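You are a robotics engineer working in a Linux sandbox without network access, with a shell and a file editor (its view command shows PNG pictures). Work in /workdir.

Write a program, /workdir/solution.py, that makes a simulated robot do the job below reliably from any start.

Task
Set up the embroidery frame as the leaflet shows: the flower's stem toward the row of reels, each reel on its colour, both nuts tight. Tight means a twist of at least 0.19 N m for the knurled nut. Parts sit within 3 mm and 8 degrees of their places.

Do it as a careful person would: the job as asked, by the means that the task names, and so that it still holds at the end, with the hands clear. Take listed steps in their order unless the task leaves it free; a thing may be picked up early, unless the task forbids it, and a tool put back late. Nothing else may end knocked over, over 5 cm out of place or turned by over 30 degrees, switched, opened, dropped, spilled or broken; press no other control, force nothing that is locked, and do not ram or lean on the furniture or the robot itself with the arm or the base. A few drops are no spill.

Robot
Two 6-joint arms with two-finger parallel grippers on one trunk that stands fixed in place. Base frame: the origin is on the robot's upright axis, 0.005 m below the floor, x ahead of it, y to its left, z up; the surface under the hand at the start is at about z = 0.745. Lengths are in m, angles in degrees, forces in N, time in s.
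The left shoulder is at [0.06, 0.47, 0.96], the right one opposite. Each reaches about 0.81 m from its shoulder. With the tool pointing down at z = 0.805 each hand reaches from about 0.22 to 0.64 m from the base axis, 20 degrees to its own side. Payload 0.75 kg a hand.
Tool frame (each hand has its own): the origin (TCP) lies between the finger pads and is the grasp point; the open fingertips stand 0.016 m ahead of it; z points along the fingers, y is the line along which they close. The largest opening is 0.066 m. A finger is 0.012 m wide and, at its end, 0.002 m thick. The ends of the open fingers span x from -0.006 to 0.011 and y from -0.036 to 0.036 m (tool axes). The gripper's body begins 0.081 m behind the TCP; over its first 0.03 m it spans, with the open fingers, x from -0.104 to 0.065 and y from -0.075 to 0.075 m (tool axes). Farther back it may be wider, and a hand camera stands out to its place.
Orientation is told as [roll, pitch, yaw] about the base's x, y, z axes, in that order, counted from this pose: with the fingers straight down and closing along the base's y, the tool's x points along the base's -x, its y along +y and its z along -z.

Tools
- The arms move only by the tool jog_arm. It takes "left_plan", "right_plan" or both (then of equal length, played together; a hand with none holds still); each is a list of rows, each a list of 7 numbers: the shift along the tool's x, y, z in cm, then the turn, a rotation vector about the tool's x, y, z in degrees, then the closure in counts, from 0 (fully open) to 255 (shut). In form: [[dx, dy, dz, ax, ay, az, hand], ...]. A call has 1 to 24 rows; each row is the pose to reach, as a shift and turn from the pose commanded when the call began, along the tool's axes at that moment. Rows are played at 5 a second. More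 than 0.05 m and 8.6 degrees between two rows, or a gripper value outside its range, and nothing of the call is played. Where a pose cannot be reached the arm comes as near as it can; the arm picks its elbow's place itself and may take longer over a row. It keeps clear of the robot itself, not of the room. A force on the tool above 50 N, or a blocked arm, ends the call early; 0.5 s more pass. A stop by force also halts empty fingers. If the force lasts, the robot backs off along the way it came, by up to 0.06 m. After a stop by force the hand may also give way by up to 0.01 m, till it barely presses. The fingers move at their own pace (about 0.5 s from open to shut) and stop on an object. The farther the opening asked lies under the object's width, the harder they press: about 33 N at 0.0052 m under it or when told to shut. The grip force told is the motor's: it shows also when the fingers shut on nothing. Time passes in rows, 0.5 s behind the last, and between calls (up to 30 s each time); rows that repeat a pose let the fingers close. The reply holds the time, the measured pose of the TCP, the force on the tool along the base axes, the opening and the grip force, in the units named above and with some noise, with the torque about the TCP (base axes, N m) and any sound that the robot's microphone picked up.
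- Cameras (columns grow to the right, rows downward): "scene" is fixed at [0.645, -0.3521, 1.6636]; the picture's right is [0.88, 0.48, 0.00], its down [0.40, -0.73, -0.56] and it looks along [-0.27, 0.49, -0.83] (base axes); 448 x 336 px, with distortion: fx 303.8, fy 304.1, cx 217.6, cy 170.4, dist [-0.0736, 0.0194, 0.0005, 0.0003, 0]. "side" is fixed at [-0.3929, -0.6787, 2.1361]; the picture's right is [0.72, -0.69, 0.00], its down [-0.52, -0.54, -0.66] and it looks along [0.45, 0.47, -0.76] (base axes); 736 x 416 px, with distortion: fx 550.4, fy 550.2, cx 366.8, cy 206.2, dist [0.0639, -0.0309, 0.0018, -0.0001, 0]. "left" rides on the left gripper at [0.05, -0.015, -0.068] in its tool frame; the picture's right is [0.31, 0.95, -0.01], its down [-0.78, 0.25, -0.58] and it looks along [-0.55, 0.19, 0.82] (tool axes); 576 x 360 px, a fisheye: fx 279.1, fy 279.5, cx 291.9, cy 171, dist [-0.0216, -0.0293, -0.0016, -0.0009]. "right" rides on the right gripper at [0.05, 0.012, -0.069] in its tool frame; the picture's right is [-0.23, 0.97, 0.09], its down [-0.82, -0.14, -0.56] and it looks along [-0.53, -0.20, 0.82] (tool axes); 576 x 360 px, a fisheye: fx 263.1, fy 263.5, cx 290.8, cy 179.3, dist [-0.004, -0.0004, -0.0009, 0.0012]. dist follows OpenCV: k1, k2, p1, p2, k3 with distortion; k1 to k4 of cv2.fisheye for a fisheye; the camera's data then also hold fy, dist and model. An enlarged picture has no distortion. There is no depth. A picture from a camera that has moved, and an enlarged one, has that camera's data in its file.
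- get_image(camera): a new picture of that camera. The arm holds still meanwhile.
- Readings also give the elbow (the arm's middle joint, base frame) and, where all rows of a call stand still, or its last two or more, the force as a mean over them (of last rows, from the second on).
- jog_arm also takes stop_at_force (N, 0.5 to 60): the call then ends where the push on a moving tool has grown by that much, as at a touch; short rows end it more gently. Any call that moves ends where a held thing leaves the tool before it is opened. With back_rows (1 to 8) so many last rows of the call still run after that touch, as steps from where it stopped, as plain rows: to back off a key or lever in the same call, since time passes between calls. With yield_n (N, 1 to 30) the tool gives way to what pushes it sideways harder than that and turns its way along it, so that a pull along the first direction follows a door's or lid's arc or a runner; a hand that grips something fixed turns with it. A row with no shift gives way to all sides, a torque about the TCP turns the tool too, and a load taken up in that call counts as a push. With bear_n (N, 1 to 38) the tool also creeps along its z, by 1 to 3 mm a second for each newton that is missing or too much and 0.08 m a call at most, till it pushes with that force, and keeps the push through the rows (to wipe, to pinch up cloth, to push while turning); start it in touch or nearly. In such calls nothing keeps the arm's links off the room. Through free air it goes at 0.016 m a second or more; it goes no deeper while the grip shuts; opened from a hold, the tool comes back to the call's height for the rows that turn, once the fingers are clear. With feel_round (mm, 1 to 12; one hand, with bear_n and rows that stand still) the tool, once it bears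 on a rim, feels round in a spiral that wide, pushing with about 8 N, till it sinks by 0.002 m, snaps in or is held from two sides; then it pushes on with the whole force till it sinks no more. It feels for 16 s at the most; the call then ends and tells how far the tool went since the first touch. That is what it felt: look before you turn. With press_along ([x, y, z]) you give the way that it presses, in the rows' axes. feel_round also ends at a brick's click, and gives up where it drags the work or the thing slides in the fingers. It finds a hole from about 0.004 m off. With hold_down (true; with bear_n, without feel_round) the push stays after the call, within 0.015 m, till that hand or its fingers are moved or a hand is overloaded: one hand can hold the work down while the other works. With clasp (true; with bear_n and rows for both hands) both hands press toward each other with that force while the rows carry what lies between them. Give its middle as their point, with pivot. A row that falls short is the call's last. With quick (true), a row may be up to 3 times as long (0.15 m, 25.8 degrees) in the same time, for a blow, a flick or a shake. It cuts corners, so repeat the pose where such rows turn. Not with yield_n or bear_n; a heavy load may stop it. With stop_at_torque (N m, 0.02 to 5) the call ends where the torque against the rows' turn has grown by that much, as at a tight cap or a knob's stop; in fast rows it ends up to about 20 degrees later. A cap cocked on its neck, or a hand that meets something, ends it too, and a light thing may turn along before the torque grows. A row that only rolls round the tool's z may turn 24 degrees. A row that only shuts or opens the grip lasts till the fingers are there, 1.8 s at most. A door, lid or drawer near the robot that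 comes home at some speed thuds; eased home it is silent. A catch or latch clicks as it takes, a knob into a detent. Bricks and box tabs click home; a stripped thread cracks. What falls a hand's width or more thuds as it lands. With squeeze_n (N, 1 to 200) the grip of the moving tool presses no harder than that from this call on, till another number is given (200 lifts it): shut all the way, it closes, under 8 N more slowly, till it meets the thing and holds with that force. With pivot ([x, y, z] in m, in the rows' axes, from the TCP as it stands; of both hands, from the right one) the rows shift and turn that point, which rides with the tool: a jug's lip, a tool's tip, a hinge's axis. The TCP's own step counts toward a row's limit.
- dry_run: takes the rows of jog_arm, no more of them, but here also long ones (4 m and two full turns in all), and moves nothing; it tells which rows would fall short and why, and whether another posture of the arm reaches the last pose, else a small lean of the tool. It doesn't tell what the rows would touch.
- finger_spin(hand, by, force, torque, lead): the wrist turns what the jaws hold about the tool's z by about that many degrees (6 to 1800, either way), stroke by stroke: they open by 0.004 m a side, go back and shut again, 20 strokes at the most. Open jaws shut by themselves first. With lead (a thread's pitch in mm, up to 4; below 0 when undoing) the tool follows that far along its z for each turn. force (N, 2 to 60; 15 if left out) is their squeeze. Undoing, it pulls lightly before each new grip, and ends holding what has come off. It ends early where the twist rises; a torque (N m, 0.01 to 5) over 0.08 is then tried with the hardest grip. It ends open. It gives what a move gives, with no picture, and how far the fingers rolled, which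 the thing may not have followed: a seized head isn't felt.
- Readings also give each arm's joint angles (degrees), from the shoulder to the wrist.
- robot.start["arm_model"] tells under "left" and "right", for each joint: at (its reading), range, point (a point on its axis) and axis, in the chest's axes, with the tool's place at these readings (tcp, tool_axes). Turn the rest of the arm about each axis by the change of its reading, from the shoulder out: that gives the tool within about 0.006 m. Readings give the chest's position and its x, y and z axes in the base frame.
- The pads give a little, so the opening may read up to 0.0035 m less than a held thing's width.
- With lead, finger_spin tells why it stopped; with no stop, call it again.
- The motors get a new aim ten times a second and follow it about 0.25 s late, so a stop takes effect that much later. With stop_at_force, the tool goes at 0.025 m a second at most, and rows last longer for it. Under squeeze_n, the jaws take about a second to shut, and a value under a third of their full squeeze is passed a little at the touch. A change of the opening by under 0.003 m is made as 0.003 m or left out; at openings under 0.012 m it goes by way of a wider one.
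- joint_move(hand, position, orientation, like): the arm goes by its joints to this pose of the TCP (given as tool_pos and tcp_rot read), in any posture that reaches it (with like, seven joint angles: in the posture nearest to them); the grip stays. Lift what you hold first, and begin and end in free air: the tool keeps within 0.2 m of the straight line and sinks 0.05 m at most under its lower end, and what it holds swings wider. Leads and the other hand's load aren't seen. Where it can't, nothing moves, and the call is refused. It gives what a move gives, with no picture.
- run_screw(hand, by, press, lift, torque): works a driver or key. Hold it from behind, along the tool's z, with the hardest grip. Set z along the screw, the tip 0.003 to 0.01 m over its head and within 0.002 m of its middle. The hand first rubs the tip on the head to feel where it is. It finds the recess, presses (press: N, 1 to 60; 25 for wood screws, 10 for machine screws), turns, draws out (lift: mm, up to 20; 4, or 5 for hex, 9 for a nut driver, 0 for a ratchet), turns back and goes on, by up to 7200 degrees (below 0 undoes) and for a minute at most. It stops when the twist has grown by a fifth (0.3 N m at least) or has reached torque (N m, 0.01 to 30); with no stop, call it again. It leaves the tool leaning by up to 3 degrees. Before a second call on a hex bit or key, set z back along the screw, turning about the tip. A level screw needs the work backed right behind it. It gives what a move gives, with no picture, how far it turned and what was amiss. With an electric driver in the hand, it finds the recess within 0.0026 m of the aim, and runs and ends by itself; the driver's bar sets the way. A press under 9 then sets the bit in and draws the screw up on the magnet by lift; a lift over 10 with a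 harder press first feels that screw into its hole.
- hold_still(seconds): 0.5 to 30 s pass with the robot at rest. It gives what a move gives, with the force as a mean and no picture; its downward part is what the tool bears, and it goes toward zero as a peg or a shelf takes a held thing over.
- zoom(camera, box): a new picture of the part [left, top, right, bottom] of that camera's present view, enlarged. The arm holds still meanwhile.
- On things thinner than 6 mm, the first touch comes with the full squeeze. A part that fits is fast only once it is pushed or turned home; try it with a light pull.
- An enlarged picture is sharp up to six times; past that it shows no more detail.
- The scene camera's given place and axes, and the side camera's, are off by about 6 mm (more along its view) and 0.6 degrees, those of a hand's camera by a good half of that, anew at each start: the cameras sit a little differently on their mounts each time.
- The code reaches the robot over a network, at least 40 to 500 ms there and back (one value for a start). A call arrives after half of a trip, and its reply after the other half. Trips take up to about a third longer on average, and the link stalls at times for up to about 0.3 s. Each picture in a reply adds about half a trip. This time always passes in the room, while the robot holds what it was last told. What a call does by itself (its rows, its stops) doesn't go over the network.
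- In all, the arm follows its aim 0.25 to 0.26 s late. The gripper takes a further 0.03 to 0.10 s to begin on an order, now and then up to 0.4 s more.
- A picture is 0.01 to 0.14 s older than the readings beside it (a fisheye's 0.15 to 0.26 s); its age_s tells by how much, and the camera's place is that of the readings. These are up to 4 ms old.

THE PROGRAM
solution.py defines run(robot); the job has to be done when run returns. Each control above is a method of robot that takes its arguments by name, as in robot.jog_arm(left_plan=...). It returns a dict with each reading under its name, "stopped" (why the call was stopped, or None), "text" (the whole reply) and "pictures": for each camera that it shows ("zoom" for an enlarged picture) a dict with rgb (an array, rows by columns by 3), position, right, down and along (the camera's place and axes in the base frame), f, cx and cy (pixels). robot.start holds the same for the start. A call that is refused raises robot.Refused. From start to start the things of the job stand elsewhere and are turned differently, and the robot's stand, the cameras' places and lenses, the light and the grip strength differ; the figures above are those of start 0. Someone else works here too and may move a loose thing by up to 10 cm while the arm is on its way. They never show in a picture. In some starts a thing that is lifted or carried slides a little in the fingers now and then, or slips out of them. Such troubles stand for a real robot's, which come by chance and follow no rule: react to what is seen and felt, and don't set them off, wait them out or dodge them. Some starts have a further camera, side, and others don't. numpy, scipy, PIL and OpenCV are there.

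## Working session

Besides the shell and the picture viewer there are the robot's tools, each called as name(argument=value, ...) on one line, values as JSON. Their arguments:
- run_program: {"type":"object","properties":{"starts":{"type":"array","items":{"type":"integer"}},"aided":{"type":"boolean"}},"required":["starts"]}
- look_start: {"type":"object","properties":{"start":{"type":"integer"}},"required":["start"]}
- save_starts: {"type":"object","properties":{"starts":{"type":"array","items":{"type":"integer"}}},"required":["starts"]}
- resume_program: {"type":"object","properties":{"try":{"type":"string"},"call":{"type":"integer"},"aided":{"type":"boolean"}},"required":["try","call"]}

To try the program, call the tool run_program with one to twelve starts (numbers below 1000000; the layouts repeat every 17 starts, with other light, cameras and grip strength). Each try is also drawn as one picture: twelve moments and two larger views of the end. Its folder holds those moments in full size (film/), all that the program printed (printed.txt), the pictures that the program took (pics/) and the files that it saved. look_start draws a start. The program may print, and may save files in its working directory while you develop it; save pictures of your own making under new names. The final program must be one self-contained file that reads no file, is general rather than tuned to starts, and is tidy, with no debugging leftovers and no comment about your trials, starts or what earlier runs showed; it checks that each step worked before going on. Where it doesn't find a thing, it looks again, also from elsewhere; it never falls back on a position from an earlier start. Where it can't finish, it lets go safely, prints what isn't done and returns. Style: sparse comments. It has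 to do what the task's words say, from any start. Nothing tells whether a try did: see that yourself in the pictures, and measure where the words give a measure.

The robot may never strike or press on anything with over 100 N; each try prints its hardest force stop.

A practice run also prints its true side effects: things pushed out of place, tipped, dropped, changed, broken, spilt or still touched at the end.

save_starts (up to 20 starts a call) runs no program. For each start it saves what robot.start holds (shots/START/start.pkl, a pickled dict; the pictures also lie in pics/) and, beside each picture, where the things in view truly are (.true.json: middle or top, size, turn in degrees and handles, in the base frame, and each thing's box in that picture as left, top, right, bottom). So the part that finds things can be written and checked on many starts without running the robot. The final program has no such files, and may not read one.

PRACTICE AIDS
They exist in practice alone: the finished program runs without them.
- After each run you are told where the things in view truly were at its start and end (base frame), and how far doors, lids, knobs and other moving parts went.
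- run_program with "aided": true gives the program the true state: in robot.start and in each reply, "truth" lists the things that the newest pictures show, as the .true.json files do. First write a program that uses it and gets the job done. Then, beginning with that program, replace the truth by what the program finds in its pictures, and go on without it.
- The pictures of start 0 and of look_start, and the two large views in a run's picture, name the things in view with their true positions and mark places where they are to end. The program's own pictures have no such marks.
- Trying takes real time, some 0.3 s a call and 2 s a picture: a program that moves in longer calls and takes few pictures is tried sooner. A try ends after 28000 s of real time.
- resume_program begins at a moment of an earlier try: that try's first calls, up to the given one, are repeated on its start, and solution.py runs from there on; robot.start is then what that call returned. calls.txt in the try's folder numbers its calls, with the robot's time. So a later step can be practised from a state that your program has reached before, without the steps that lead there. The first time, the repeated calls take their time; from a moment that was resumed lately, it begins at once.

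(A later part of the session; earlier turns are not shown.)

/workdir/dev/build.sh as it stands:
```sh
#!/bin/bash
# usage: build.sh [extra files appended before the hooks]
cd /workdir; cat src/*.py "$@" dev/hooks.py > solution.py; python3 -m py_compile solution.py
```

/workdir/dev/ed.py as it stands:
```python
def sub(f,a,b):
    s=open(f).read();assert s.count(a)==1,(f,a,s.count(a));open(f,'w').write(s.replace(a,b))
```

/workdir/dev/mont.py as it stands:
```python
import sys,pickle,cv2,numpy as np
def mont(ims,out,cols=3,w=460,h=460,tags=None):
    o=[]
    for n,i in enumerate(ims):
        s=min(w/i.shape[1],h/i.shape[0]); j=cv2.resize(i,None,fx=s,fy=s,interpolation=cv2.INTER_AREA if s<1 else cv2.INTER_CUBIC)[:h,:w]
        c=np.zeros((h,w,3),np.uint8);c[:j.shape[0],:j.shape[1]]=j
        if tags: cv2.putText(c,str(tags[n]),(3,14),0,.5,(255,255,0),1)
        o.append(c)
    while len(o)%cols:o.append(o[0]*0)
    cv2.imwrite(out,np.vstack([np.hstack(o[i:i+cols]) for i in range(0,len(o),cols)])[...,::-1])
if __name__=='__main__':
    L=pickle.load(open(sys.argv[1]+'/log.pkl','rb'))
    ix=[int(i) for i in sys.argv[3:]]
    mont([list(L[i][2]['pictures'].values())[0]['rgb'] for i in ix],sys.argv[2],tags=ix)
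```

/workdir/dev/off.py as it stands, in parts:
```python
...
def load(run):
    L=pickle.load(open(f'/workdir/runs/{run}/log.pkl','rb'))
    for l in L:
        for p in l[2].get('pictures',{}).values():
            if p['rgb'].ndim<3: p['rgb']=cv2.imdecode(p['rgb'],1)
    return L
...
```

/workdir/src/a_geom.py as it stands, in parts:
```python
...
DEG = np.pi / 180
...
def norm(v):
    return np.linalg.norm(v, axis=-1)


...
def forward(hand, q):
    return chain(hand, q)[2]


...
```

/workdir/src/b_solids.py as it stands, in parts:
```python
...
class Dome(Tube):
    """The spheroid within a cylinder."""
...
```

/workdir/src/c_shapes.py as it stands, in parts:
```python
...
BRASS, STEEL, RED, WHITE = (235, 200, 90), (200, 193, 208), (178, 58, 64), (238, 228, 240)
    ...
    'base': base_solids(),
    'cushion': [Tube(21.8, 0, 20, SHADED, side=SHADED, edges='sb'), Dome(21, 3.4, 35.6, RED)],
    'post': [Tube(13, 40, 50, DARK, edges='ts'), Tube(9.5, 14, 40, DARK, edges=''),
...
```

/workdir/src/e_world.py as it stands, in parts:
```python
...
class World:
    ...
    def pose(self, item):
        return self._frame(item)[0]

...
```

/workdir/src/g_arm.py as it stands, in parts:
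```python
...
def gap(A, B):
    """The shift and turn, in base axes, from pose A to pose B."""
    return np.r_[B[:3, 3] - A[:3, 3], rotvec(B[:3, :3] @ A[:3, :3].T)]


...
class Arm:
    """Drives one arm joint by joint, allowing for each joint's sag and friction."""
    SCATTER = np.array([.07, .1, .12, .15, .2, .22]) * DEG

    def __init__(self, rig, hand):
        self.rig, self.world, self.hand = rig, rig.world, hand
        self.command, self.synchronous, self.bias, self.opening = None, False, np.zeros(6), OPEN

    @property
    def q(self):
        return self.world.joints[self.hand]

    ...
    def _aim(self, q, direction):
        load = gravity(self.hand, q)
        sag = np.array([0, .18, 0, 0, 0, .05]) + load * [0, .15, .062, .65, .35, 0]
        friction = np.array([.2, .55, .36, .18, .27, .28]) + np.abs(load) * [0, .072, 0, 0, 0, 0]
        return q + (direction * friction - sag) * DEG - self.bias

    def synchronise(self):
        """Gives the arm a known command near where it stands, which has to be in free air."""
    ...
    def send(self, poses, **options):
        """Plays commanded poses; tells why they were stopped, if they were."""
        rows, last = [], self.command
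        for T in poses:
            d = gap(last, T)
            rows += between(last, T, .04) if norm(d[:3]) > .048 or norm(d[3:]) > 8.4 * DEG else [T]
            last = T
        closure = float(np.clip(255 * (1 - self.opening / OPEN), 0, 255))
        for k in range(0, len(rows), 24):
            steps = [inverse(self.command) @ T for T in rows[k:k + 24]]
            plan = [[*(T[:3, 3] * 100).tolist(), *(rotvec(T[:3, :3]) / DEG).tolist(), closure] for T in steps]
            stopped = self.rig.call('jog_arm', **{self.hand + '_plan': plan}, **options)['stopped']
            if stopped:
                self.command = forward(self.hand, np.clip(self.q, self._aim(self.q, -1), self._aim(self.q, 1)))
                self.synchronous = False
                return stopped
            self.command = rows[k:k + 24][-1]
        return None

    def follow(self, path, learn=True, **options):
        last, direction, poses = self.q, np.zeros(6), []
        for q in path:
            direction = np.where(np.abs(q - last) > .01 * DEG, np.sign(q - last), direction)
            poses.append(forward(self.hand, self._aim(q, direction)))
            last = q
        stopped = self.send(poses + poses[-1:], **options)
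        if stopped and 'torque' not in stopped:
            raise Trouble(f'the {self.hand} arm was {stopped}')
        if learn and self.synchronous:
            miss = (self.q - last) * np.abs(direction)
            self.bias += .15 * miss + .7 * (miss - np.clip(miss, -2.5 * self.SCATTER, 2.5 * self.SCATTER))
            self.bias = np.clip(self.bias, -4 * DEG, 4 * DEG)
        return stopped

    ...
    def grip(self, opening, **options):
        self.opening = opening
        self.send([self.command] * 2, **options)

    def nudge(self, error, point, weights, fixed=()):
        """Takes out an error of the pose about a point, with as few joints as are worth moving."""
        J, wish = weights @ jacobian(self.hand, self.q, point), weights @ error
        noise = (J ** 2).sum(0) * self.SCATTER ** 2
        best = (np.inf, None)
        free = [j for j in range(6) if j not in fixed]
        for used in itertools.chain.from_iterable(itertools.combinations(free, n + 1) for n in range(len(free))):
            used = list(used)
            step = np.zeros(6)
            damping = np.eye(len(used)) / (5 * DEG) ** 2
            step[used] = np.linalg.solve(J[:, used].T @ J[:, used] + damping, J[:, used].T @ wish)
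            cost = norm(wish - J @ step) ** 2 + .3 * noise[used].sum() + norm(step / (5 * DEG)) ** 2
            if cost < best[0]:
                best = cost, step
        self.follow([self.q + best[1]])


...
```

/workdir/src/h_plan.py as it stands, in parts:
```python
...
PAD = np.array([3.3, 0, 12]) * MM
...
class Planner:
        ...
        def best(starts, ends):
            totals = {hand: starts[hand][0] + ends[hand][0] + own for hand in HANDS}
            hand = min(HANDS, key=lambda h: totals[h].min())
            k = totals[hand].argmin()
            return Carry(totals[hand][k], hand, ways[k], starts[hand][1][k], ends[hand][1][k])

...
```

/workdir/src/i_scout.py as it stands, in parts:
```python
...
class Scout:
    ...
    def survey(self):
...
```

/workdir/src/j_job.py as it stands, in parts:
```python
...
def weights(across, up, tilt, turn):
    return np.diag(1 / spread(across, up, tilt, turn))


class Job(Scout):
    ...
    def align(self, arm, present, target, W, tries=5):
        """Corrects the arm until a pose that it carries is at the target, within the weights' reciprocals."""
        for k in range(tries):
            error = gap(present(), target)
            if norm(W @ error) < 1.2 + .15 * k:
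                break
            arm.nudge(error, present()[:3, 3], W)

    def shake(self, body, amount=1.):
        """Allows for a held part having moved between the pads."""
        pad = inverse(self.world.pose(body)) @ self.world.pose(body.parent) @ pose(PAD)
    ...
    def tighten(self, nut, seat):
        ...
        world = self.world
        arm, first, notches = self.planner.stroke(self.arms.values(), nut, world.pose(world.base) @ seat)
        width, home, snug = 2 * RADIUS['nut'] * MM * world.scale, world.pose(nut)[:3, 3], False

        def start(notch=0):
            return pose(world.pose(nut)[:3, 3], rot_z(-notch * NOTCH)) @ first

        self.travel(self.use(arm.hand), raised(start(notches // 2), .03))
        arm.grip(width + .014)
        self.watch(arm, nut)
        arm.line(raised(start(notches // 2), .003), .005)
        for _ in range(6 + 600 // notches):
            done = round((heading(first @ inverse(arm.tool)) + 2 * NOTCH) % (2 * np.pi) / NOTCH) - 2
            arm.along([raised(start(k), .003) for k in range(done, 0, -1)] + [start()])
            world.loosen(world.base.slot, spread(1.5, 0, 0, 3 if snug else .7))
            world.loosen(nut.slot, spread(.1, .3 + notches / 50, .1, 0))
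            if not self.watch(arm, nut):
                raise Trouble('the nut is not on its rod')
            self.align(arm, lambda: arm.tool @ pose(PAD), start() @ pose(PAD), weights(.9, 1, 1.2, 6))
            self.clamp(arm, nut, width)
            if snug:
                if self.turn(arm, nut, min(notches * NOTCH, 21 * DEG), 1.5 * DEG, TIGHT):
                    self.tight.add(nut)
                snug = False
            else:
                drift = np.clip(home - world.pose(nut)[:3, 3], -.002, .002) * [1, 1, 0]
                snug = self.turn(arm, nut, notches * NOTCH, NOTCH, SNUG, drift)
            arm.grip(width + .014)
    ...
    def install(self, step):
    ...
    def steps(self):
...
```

```bash
cd /workdir && export OMP_NUM_THREADS=1 OPENBLAS_NUM_THREADS=1 && cat dev/plot.py && cat dev/off.py && cat dev/ed.py && python3 - <<'E'
import pickle,numpy as np
np.set_printoptions(precision=2,suppress=True,linewidth=200)
R=pickle.load(open('/tmp/R.pkl','rb'))
print(len(R))
k=0
for r in R:
    if r['run']=='016_start1' and 150<r['i']<215:
        print(r['i'],r['h'][0],r['n'],'dc',r['dc'],'dq',r['dq'],'lag',r['lag'])
E
```

```text
import numpy as np,cv2
COL=[(200,0,0),(0,0,220),(0,150,0),(0,140,220),(160,0,160),(0,0,0)]
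def panel(series,title='',w=460,h=300,line=True):
    im=np.full((h,w,3),255,np.uint8)
    X=np.concatenate([np.asarray(s[0],float) for s in series]);Y=np.concatenate([np.asarray(s[1],float) for s in series])
    x0,x1,y0,y1=X.min(),X.max()+1e-9,Y.min(),Y.max()+1e-9
    P=lambda x,y:(int(45+(x-x0)/(x1-x0)*(w-55)),int(h-20-(y-y0)/(y1-y0)*(h-40)))
    for t in np.linspace(0,1,5):
        y=y0+t*(y1-y0);x=x0+t*(x1-x0)
        cv2.line(im,P(x0,y),P(x1,y),(225,225,225));cv2.putText(im,'%.3g'%y,(0,P(x0,y)[1]+4),0,.35,(0,0,0))
        cv2.line(im,P(x,y0),P(x,y1),(225,225,225));cv2.putText(im,'%.3g'%x,(P(x,y0)[0]-15,h-5),0,.35,(0,0,0))
    for s,c in zip(series,COL*5):
        pts=[P(x,y) for x,y in zip(*s)]
        if line: cv2.polylines(im,[np.array(pts)],False,c,1,cv2.LINE_AA)
        for p in pts: cv2.circle(im,p,2,c,-1)
    cv2.putText(im,title,(50,13),0,.45,(0,0,0));return im
def sheet(ps,out,cols=3):
    ps=list(ps)
    while len(ps)%cols:ps.append(ps[0]*0+255)
    cv2.imwrite(out,np.vstack([np.hstack(ps[i:i+cols]) for i in range(0,len(ps),cols)]))
import sys,pickle,time,glob;sys.path.insert(0,'/workdir/dev')
for f in sorted(glob.glob('/workdir/src/*.py')): exec(compile(open(f).read(),f,'exec'))
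from mont import mont
np.set_printoptions(precision=2,suppress=True,linewidth=200)
NAMES={'hoop frame base':'base','frame post':'post','hoop cradle':'cradle','hooped flower embroidery':'hoop','clamp ring':'ring','yellow floss reel':'yellow','green floss reel':'green','pink floss reel':'pink','pincushion':'cushion','knurled nut':'nut','embroidery frame leaflet':'leaflet'}
def load(run):
    L=pickle.load(open(f'/workdir/runs/{run}/log.pkl','rb'))
    for l in L:
        for p in l[2].get('pictures',{}).values():
            if p['rgb'].ndim<3: p['rgb']=cv2.imdecode(p['rgb'],1)
    return L
def snaps(run): return pickle.load(open(f'/workdir/runs/{run}/snap.pkl','rb'))
def world_of(blob):
    d=pickle.loads(blob);w=World();w.__dict__.update(d['w'])
    for b,(p,l) in zip(w.bodies,d['b']): b.parent,b.local=w.bodies[p] if isinstance(p,int) else p,l
    w.base.solids=base_solids(w.pegs);return w
def shot_of(L,i):
    c,p=list(L[i][2]['pictures'].items())[0];return Shot(L[i][1]['camera'],p)
class Fake:
    def __init__(s,L): s.start=L[0][2]
def truths(L):
    th={}
    for n,k,r in L:
        for t in r.get('truth',[]):
            if t['name'] in NAMES: th.setdefault((t['name'],tuple(np.round(t['centre'],2))),t)
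    return [(NAMES[t['name']],pose([*t['centre'][:2],t['foot_top_z'][0]],rot_z(t['yaw']*DEG)),t) for t in th.values()]
def draw(w,sh,z=1):
    items,pl,_=w.scene(sh);im=cv2.resize(sh.rgb,None,fx=z,fy=z,interpolation=cv2.INTER_CUBIC)
    E=Edges(sh,pl,[i for i,it in enumerate(items) if it is not None])
    if len(E.owner)==0: return im
    off,st=E.search(sh,4)
    for p,o in zip(E.pixels,np.abs(off).min(1)):
        cv2.circle(im,tuple(np.round((p+.5)*z-.5).astype(int)),1 if z<2 else 2,(0,255,0) if o<1 else (0,0,255) if o<5 else (255,0,0),-1)
    return im
def name(it): return it if isinstance(it,str) else it.kind
def fmt(sc): return ' '.join(f'{name(k)}:{v[0]:.2f}/{v[1]}' for k,v in sc.items())
def sub(f,a,b):
    s=open(f).read();assert s.count(a)==1,(f,a,s.count(a));open(f,'w').write(s.replace(a,b))
1150
151 r 15 dc [  4.82  15.27   8.73  -7.34 -23.49  26.51] dq [  5.01  15.63   8.16  -7.27 -22.91  26.57] lag [ 0.03 -0.18  0.55 -0.23 -0.76  0.12]
152 r 1 dc [0. 0. 0. 0. 0. 0.] dq [ 0.03  0.03  0.26 -0.07 -0.36  0.32] lag [ 0.   -0.21  0.3  -0.16 -0.39 -0.2 ]
154 r 2 dc [-0.42  2.35  0.68 -0.84 -2.98  1.02] dq [-0.27  2.11  0.9  -0.99 -3.22  0.7 ] lag [-0.14  0.03  0.08 -0.02 -0.16  0.12]
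155 r 7 dc [ 0.42  5.    0.48 -2.04 -5.32  2.5 ] dq [ 0.29  5.05  0.44 -2.15 -5.04  2.83] lag [-0.01 -0.03  0.13  0.09 -0.43 -0.2 ]
156 r 1 dc [-0.41  0.07 -0.16 -0.07 -0.56 -0.31] dq [-0.37  0.21  0.04  0.42 -0.92 -0.77] lag [-0.06 -0.16 -0.08 -0.4  -0.07  0.26]
157 r 1 dc [0. 0. 0. 0. 0. 0.] dq [ 0.01  0.01 -0.01 -0.1  -0.08 -0.12] lag [-0.07 -0.18 -0.06 -0.3   0.01  0.38]
158 r 6 dc [ 0.06 -6.82 -0.85  2.64  5.46 -3.16] dq [ 0.02 -5.05 -0.17  2.79  5.32 -3.2 ] lag [-0.03 -1.94 -0.74 -0.45  0.14  0.41]
160 r 7 dc [  0.02 -15.93  -8.69   4.65  24.55  -6.79] dq [  0.14 -16.17  -8.43   4.12  24.55  -5.85] lag [-0.15 -1.71 -1.01  0.08  0.15 -0.53]
161 r 23 dc [ 31.14  41.26 -62.4    8.76  17.26 -66.48] dq [ 30.9   39.56 -61.95   8.63  16.91 -66.67] lag [ 0.08 -0.01 -1.45  0.22  0.49 -0.34]
162 r 11 dc [  3.95   9.8    4.49   1.26 -14.84  -8.92] dq [  3.94  10.07   3.41   1.16 -14.45  -8.88] lag [ 0.09 -0.28 -0.38  0.33  0.1  -0.39]
164 r 3 dc [-0.14  1.14  0.62 -0.03 -2.24 -0.01] dq [ 0.01  1.25  0.3   0.07 -2.   -0.29] lag [-0.07 -0.39 -0.06  0.22 -0.14 -0.11]
166 r 1 dc [ 0.04 -1.29  0.08 -0.01  0.12  0.23] dq [-0.    0.01 -0.08  0.18  0.53 -0.02] lag [-0.02 -1.68  0.1   0.03 -0.56  0.13]
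167 r 1 dc [-0.    1.5  -1.21 -0.15  0.53 -0.85] dq [ 0.    0.71 -1.05 -0.03  0.31 -0.57] lag [-0.03 -0.89 -0.05 -0.09 -0.33 -0.16]
168 r 1 dc [ 0.   -2.71  0.87 -0.03  0.31  0.77] dq [-0.07 -0.41  0.43  0.03  0.04  0.41] lag [ 0.05 -3.19  0.39 -0.15 -0.06  0.21]
169 r 5 dc [-0.07  3.9  -0.4   0.03  0.04 -0.12] dq [ 0.03  0.98  0.32 -0.05 -0.25  0.03] lag [-0.06 -0.27 -0.32 -0.07  0.23  0.06]
171 r 1 dc [ 0.32 -3.53  2.78 -0.33 -3.59  0.83] dq [-0.02 -0.92  2.21  0.03 -3.    0.52] lag [ 0.28 -2.89  0.25 -0.43 -0.36  0.37]
172 r 1 dc [0. 0. 0. 0. 0. 0.] dq [-0.01 -0.01  0.   -0.1   0.    0.04] lag [ 0.29 -2.88  0.24 -0.33 -0.36  0.33]
173 r 8 dc [-0.32 -4.2  -3.16  0.15  7.04  0.17] dq [ 0.   -3.97 -2.44 -0.09  6.83  0.39] lag [-0.03 -3.11 -0.48 -0.09 -0.16  0.11]
175 r 4 dc [ 0.   -3.19 -8.05 -0.28 11.61  0.41] dq [ 0.   -3.46 -7.74 -0.42 11.06  0.48] lag [-0.03 -2.83 -0.78  0.06  0.39  0.05]
176 r 18 dc [-17.84 -22.57  62.65  -0.84 -26.89  -2.42] dq [-17.85 -25.37  61.72  -0.89 -26.11  -2.17] lag [-0.02 -0.04  0.15  0.11 -0.39 -0.21]
177 r 1 dc [0. 0. 0. 0. 0. 0.] dq [-0.    0.09  0.01 -0.01  0.    0.01] lag [-0.02 -0.13  0.13  0.12 -0.4  -0.21]
179 r 3 dc [ 0.41  2.09  0.58  0.38 -2.65  0.24] dq [ 0.23  2.03  0.61  0.22 -2.9   0.17] lag [ 0.17 -0.07  0.1   0.28 -0.15 -0.14]
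180 r 4 dc [-0.39  2.18  0.49 -0.01 -2.64 -0.23] dq [-0.04  2.23  0.54 -0.03 -2.75  0.03] lag [-0.19 -0.11  0.05  0.3  -0.04 -0.41]
181 r 1 dc [0. 0. 0. 0. 0. 0.] dq [-0.22  0.02 -0.02  0.47  0.03 -0.73] lag [ 0.03 -0.14  0.07 -0.17 -0.07  0.33]
182 r 6 dc [-0.01 -6.   -1.65  0.17  5.35 -0.29] dq [ 0.01 -3.93 -1.04 -0.04  5.16 -0.05] lag [ 0.01 -2.2  -0.54  0.03  0.12  0.09]
184 r 7 dc [  0.01 -11.77 -11.12  -0.25  23.15   0.31] dq [ -0.   -12.24 -10.57  -0.33  22.94   0.27] lag [ 0.02 -1.73 -1.1   0.11  0.32  0.13]
185 r 18 dc [ 23.87  27.73 -10.41  -0.07 -15.58  -6.74] dq [ 23.88  26.66 -12.08  -0.09 -14.78  -6.31] lag [ 0.01 -0.66  0.57  0.13 -0.47 -0.3 ]
187 r 6 dc [-0.47  2.06  0.87 -0.02 -2.83  0.29] dq [-0.23  1.45  1.58  0.07 -3.49  0.11] lag [-0.23 -0.05 -0.14  0.03  0.19 -0.12]
188 r 1 dc [0. 0. 0. 0. 0. 0.] dq [-0.   -0.01 -0.01 -0.   -0.02 -0.  ] lag [-0.23 -0.04 -0.13  0.03  0.21 -0.12]
189 r 8 dc [ 0.19 -7.66 -2.44  0.03  7.18  0.08] dq [ 0.03 -5.35 -1.54 -0.03  7.07 -0.04] lag [-0.06 -2.35 -1.03  0.09  0.31  0.  ]
191 r 4 dc [ 0.03 -5.38 -5.37 -0.02 10.81 -0.06] dq [-0.   -5.32 -5.65 -0.02 11.14  0.14] lag [-0.03 -2.42 -0.75  0.09 -0.02 -0.19]
192 r 21 dc [-72.69 -42.59  23.59  17.75  15.9  -59.42] dq [-72.4  -43.52  22.42  17.51  16.07 -59.16] lag [-0.32 -1.49  0.42  0.33 -0.19 -0.44]
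193 r 1 dc [0. 0. 0. 0. 0. 0.] dq [-0.07 -0.03  0.    0.01  0.1  -0.24] lag [-0.26 -1.47  0.42  0.32 -0.29 -0.2 ]
194 l 23 dc [-76.22  55.9  -41.84  14.39 -26.49 -62.94] dq [-75.83  54.72 -40.66  14.42 -26.36 -62.62] lag [-0.04 -0.23 -0.95 -0.2  -0.21 -0.01]
195 l 9 dc [ -3.71   8.21   5.7   -0.11 -13.8   -1.71] dq [ -3.6    8.12   5.2   -0.03 -14.15  -1.86] lag [-0.15 -0.15 -0.45 -0.28  0.14  0.13]
196 l 1 dc [0. 0. 0. 0. 0. 0.] dq [-0.01  0.09  0.02  0.01  0.   -0.01] lag [-0.14 -0.24 -0.47 -0.3   0.14  0.14]
198 l 2 dc [-0.02  1.52  0.36 -0.02 -1.92  0.1 ] dq [ 0.01  1.71  0.07  0.01 -1.64 -0.04] lag [-0.17 -0.43 -0.18 -0.33 -0.14  0.28]
199 l 3 dc [-0.01  1.48  0.57 -0.16 -2.1   0.21] dq [-0.06  1.54  0.34  0.03 -2.05 -0.03] lag [-0.12 -0.49  0.05 -0.51 -0.19  0.52]
200 l 1 dc [ 0.25 -1.1  -0.54 -0.27  0.75  0.15] dq [ 0.02 -0.01 -0.07 -0.34  0.63  0.38] lag [ 0.1  -1.58 -0.43 -0.45 -0.07  0.29]
201 l 1 dc [0. 0. 0. 0. 0. 0.] dq [ 0.03 -0.01 -0.17 -0.32  0.2   0.34] lag [ 0.07 -1.57 -0.26 -0.13 -0.27 -0.04]
202 l 6 dc [ 0.05 -4.01 -1.67  0.39  4.3  -0.57] dq [-0.02 -2.62 -1.37  0.42  3.97 -0.7 ] lag [ 0.13 -2.95 -0.56 -0.16  0.06  0.08]
204 l 7 dc [ -0.04  -6.65 -13.41   0.8   20.04  -1.55] dq [  0.06  -6.9  -13.03   0.67  19.89  -1.24] lag [ 0.04 -2.7  -0.94 -0.03  0.22 -0.23]
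205 l 18 dc [ 30.86  15.02 -19.54   5.01   6.76 -15.61] dq [ 30.81  12.73 -19.76   4.93   7.05 -15.72] lag [ 0.08 -0.41 -0.71  0.05 -0.07 -0.12]
207 l 3 dc [-0.49 -3.44  5.13  0.08 -4.74 -0.24] dq [-0.26 -0.67  4.15  0.2  -4.4  -0.34] lag [-0.15 -3.18  0.26 -0.06 -0.41 -0.02]
210 l 1 dc [ 0.19  0.08 -0.07 -0.08  0.3  -0.55] dq [-0.01 -0.11  0.16 -0.12  0.39 -0.33] lag [ 0.05 -2.99  0.04 -0.03 -0.51 -0.23]
211 l 1 dc [-0.01  2.85 -1.18 -0.12  0.39  1.81] dq [ 0.03  0.04 -0.24 -0.32 -0.21  1.63] lag [ 0.01 -0.18 -0.9   0.18  0.1  -0.05]
212 l 1 dc [ 0.03 -0.06  0.52  0.2  -0.21 -1.04] dq [-0.02  0.33 -0.01  0.32  0.15 -0.79] lag [ 0.06 -0.57 -0.37  0.06 -0.26 -0.3 ]
213 l 5 dc [-0.02  1.16 -0.01 -0.2   0.16  0.32] dq [ 0.03  0.67  0.5  -0.09 -0.28  0.01] lag [ 0.01 -0.08 -0.88 -0.05  0.17  0.01]
```

```bash
cd /workdir && export OMP_NUM_THREADS=1 OPENBLAS_NUM_THREADS=1 && cat > dev/lag2.py <<'E'
import pickle,numpy as np
from scipy.optimize import least_squares
np.set_printoptions(precision=2,suppress=True,linewidth=200)
R=pickle.load(open('/tmp/R.pkl','rb'))
K=np.array([0, .15, .062, .65, .35, 0])
for j in range(6):
    print('joint',j)
    for key in sorted({(r['run'],r['h']) for r in R}):
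        out=[]
        for sel in (lambda r:r['n']==1 and np.abs(r['dc']).max()>.02,lambda r:r['n']>1):
            S=[r for r in R if (r['run'],r['h'])==key and sel(r)]
            if len(S)<8: continue
            free=np.array([r['lag0'][j]+r['dc'][j] for r in S]);lag=np.array([r['lag'][j] for r in S]);g=np.array([r['g'][j] for r in S])
            if S[0]['n']>1: free=np.array([r['last'][j]*50 if abs(r['last'][j])>.1 else f for r,f in zip(S,free)])
            def f(p):
                c=p[0]-K[j]*g;w=abs(p[1])+(.072*np.abs(g) if j==1 else 0)
                return np.clip(free,c-w,c+w)-lag
            s=least_squares(f,[0,.15],loss='soft_l1',f_scale=.15)
            out.append(f'n {len(S):3d} c {s.x[0]:5.2f} w {abs(s.x[1]):.2f} mad {1.48*np.median(np.abs(s.fun)):.2f} rms {np.sqrt(np.mean(s.fun**2)):.2f}')
        print('  ',key[0][4:],key[1][0],' | '.join(out))
E
python3 dev/lag2.py
```

```text
joint 0
   start10 l n  21 c -0.09 w 0.15 mad 0.02 rms 0.04 | n  39 c  0.02 w 0.20 mad 0.04 rms 0.07
   start10 r n  48 c  0.00 w 0.16 mad 0.03 rms 0.05 | n  94 c -0.01 w 0.11 mad 0.07 rms 0.13
   start0 l n  48 c -0.00 w 0.14 mad 0.09 rms 0.09
   start0 r n  28 c -0.05 w 0.18 mad 0.09 rms 0.10
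   start1 l n  26 c  0.10 w 0.19 mad 0.03 rms 0.02 | n  88 c  0.02 w 0.16 mad 0.07 rms 0.11
   start1 r n  20 c  0.07 w 0.15 mad 0.03 rms 0.03 | n  82 c -0.03 w 0.17 mad 0.08 rms 0.10
   start12 l n  76 c  0.01 w 0.22 mad 0.02 rms 0.02 | n 130 c -0.01 w 0.14 mad 0.09 rms 0.11
   start12 r n  22 c  0.03 w 0.08 mad 0.05 rms 0.05 | n 108 c -0.03 w 0.16 mad 0.08 rms 0.14
   start3 l n  17 c -0.03 w 0.17 mad 0.02 rms 0.04 | n  38 c  0.01 w 0.18 mad 0.07 rms 0.11
   start3 r n  10 c -0.01 w 0.19 mad 0.03 rms 0.03 | n  40 c -0.04 w 0.21 mad 0.09 rms 0.14
joint 1
   start10 l n  21 c -0.16 w 0.60 mad 0.03 rms 0.06 | n  39 c -0.13 w 0.63 mad 0.20 rms 0.22
   start10 r n  48 c -0.10 w 0.59 mad 0.07 rms 0.11 | n  94 c -0.15 w 0.57 mad 0.18 rms 0.19
   start0 l n  48 c -0.10 w 0.59 mad 0.15 rms 0.16
   start0 r n  28 c -0.06 w 0.54 mad 0.11 rms 0.14
   start1 l n  26 c -0.15 w 0.52 mad 0.13 rms 0.14 | n  88 c -0.10 w 0.49 mad 0.21 rms 0.19
   start1 r n  20 c -0.15 w 0.53 mad 0.12 rms 0.18 | n  82 c -0.09 w 0.57 mad 0.13 rms 0.17
   start12 l n  76 c  0.03 w 0.61 mad 0.11 rms 0.18 | n 130 c -0.18 w 0.52 mad 0.21 rms 0.26
   start12 r n  22 c  0.01 w 0.62 mad 0.08 rms 0.11 | n 108 c -0.12 w 0.52 mad 0.18 rms 0.28
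   start3 l n  17 c -0.25 w 0.49 mad 0.03 rms 0.05 | n  38 c -0.23 w 0.54 mad 0.22 rms 0.19
   start3 r n  10 c -0.23 w 0.56 mad 0.02 rms 0.03 | n  40 c -0.09 w 0.51 mad 0.15 rms 0.15
joint 2
   start10 l n  21 c -0.05 w 0.49 mad 0.14 rms 0.29 | n  39 c -0.16 w 0.32 mad 0.37 rms 0.34
   start10 r n  48 c -0.04 w 0.44 mad 0.08 rms 0.16 | n  94 c  0.03 w 0.42 mad 0.19 rms 0.29
   start0 l n  48 c -0.00 w 0.35 mad 0.19 rms 0.26
   start0 r n  28 c -0.13 w 0.45 mad 0.19 rms 0.24
   start1 l n  26 c -0.13 w 0.39 mad 0.17 rms 0.18 | n  88 c -0.13 w 0.42 mad 0.25 rms 0.29
   start1 r n  20 c -0.16 w 0.40 mad 0.16 rms 0.28 | n  82 c -0.12 w 0.40 mad 0.25 rms 0.29
   start12 l n  76 c -0.64 w 0.79 mad 0.35 rms 0.54 | n 130 c -0.09 w 0.50 mad 0.33 rms 0.48
   start12 r n  22 c -0.36 w 0.35 mad 0.13 rms 0.17 | n 108 c -0.12 w 0.41 mad 0.25 rms 0.36
   start3 l n  17 c  0.05 w 0.33 mad 0.09 rms 0.17 | n  38 c  0.04 w 0.49 mad 0.28 rms 0.29
   start3 r n  10 c  0.23 w 0.56 mad 0.05 rms 0.09 | n  40 c -0.08 w 0.42 mad 0.27 rms 0.25
joint 3
   start10 l n  21 c  0.09 w 0.16 mad 0.13 rms 0.16 | n  39 c  0.05 w 0.11 mad 0.13 rms 0.17
   start10 r n  48 c  0.05 w 0.10 mad 0.12 rms 0.12 | n  94 c  0.03 w 0.12 mad 0.12 rms 0.15
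   start0 l n  48 c -0.02 w 0.16 mad 0.16 rms 0.18
   start0 r n  28 c  0.02 w 0.18 mad 0.13 rms 0.23
   start1 l n  26 c -0.07 w 0.07 mad 0.11 rms 0.14 | n  88 c -0.07 w 0.09 mad 0.13 rms 0.15
   start1 r n  20 c -0.01 w 0.04 mad 0.12 rms 0.15 | n  82 c  0.04 w 0.12 mad 0.14 rms 0.16
   start12 l n  76 c -0.13 w 0.19 mad 0.11 rms 0.13 | n 130 c -0.00 w 0.11 mad 0.16 rms 0.17
   start12 r n  22 c  0.01 w 0.09 mad 0.09 rms 0.17 | n 108 c -0.03 w 0.14 mad 0.16 rms 0.18
   start3 l n  17 c  0.02 w 0.15 mad 0.20 rms 0.17 | n  38 c  0.03 w 0.12 mad 0.11 rms 0.14
   start3 r n  10 c  0.01 w 0.19 mad 0.18 rms 0.18 | n  40 c  0.00 w 0.13 mad 0.15 rms 0.13
joint 4
   start10 l n  21 c  0.01 w 0.43 mad 0.14 rms 0.15 | n  39 c  0.04 w 0.17 mad 0.32 rms 0.31
   start10 r n  48 c -0.14 w 0.22 mad 0.13 rms 0.18 | n  94 c -0.14 w 0.20 mad 0.22 rms 0.29
   start0 l n  48 c -0.08 w 0.22 mad 0.27 rms 0.26
   start0 r n  28 c -0.02 w 0.21 mad 0.22 rms 0.24
   start1 l n  26 c  0.00 w 0.03 mad 0.23 rms 0.21 | n  88 c  0.05 w 0.19 mad 0.19 rms 0.23
   start1 r n  20 c -0.01 w 0.32 mad 0.25 rms 0.26 | n  82 c -0.03 w 0.17 mad 0.24 rms 0.23
   start12 l n  76 c  0.27 w 0.39 mad 0.29 rms 0.27 | n 130 c  0.04 w 0.29 mad 0.37 rms 0.34
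   start12 r n  22 c  0.31 w 0.69 mad 0.11 rms 0.17 | n 108 c  0.00 w 0.25 mad 0.26 rms 0.26
   start3 l n  17 c -0.27 w 0.28 mad 0.15 rms 0.19 | n  38 c -0.12 w 0.21 mad 0.37 rms 0.30
   start3 r n  10 c -0.09 w 0.50 mad 0.11 rms 0.20 | n  40 c -0.08 w 0.31 mad 0.21 rms 0.21
joint 5
   start10 l n  21 c -0.06 w 0.24 mad 0.10 rms 0.15 | n  39 c -0.04 w 0.22 mad 0.20 rms 0.21
   start10 r n  48 c -0.02 w 0.21 mad 0.17 rms 0.18 | n  94 c -0.00 w 0.23 mad 0.22 rms 0.24
   start0 l n  48 c  0.03 w 0.20 mad 0.24 rms 0.28
   start0 r n  28 c -0.01 w 0.30 mad 0.18 rms 0.31
   start1 l n  26 c -0.09 w 0.18 mad 0.14 rms 0.16 | n  88 c -0.02 w 0.15 mad 0.19 rms 0.20
   start1 r n  20 c -0.01 w 0.13 mad 0.17 rms 0.19 | n  82 c -0.02 w 0.20 mad 0.23 rms 0.23
   start12 l n  76 c  0.14 w 0.20 mad 0.21 rms 0.23 | n 130 c  0.01 w 0.14 mad 0.22 rms 0.23
   start12 r n  22 c  0.04 w 0.14 mad 0.17 rms 0.20 | n 108 c  0.05 w 0.11 mad 0.22 rms 0.25
   start3 l n  17 c  0.06 w 0.24 mad 0.09 rms 0.14 | n  38 c  0.04 w 0.24 mad 0.17 rms 0.18
   start3 r n  10 c  0.11 w 0.08 mad 0.12 rms 0.16 | n  40 c -0.03 w 0.24 mad 0.20 rms 0.21
```

```bash
cd /workdir && python3 - <<'E'
exec(open('dev/ed.py').read())
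sub('src/c_shapes.py','Dome(21, 3.4, 35.6, RED)','Dome(21.2, 5, 36, RED)')
f='src/g_arm.py'
sub(f,"self.command = forward(self.hand, np.clip(self.q, self._aim(self.q, -1), self._aim(self.q, 1)))\n                self.synchronous = False",
 "self.command, self.synchronous = forward(self.hand, self._aim(self.q, 0)), False")
sub(f,"    SCATTER = np.array([.07, .1, .12, .15, .2, .22]) * DEG\n","    SCATTER = np.array([.07, .12, .2, .15, .22, .2]) * DEG\n    JUMP = np.array([.07, .06, .26, .13, .22, .13]) * DEG\n")
sub(f,"np.array([.2, .55, .36, .18, .27, .28])","np.array([.17, .55, .4, .13, .23, .2])")
sub(f,"sag = np.array([0, .18, 0, 0, 0, .05])","sag = np.array([0, .14, .07, 0, .03, 0])")
sub(f,"def follow(self, path, learn=True, **options):","def follow(self, path, learn=True, jump=0., **options):")
sub(f,"self._aim(q, direction)))\n            last = q","self._aim(q, direction) - direction * jump))\n            last = q")
sub(f,"            cost = norm(wish - J @ step)","            step = np.sign(step) * np.maximum(np.abs(step), 1.2 * self.JUMP)\n            cost = norm(wish - J @ step)")
sub(f,"        self.follow([self.q + best[1]])","        self.follow([self.q + best[1]], jump=self.JUMP)")
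f='src/j_job.py'
sub(f,"""                break
            arm.nudge(error, present()[:3, 3], W)
""","""                break
            arm.nudge(error, present()[:3, 3], W)
        return norm(W @ gap(present(), target)) < 3
""")
sub(f,"""            self.align(arm, lambda: arm.tool @ pose(PAD), start() @ pose(PAD), weights(.9, 1, 1.2, 6))
""","""            if not self.align(arm, lambda: arm.tool @ pose(PAD), start() @ pose(PAD), weights(.9, 1, 1.2, 6)):
                continue
""")
sub(f,"""            arm.grip(width + .014)
            if nut in self.tight:""","""            arm.grip(width + .014)
            if not arm.synchronous:
                arm.synchronise()
            if nut in self.tight:""")
E
cat > dev/x_all.py <<'E'
def run(robot):
    job=Job(robot);job.survey()
    job.search=lambda w:None
    for s in job.steps(): job.install(s)
E
dev/build.sh dev/x_all.py
```

```text
(no output)
```

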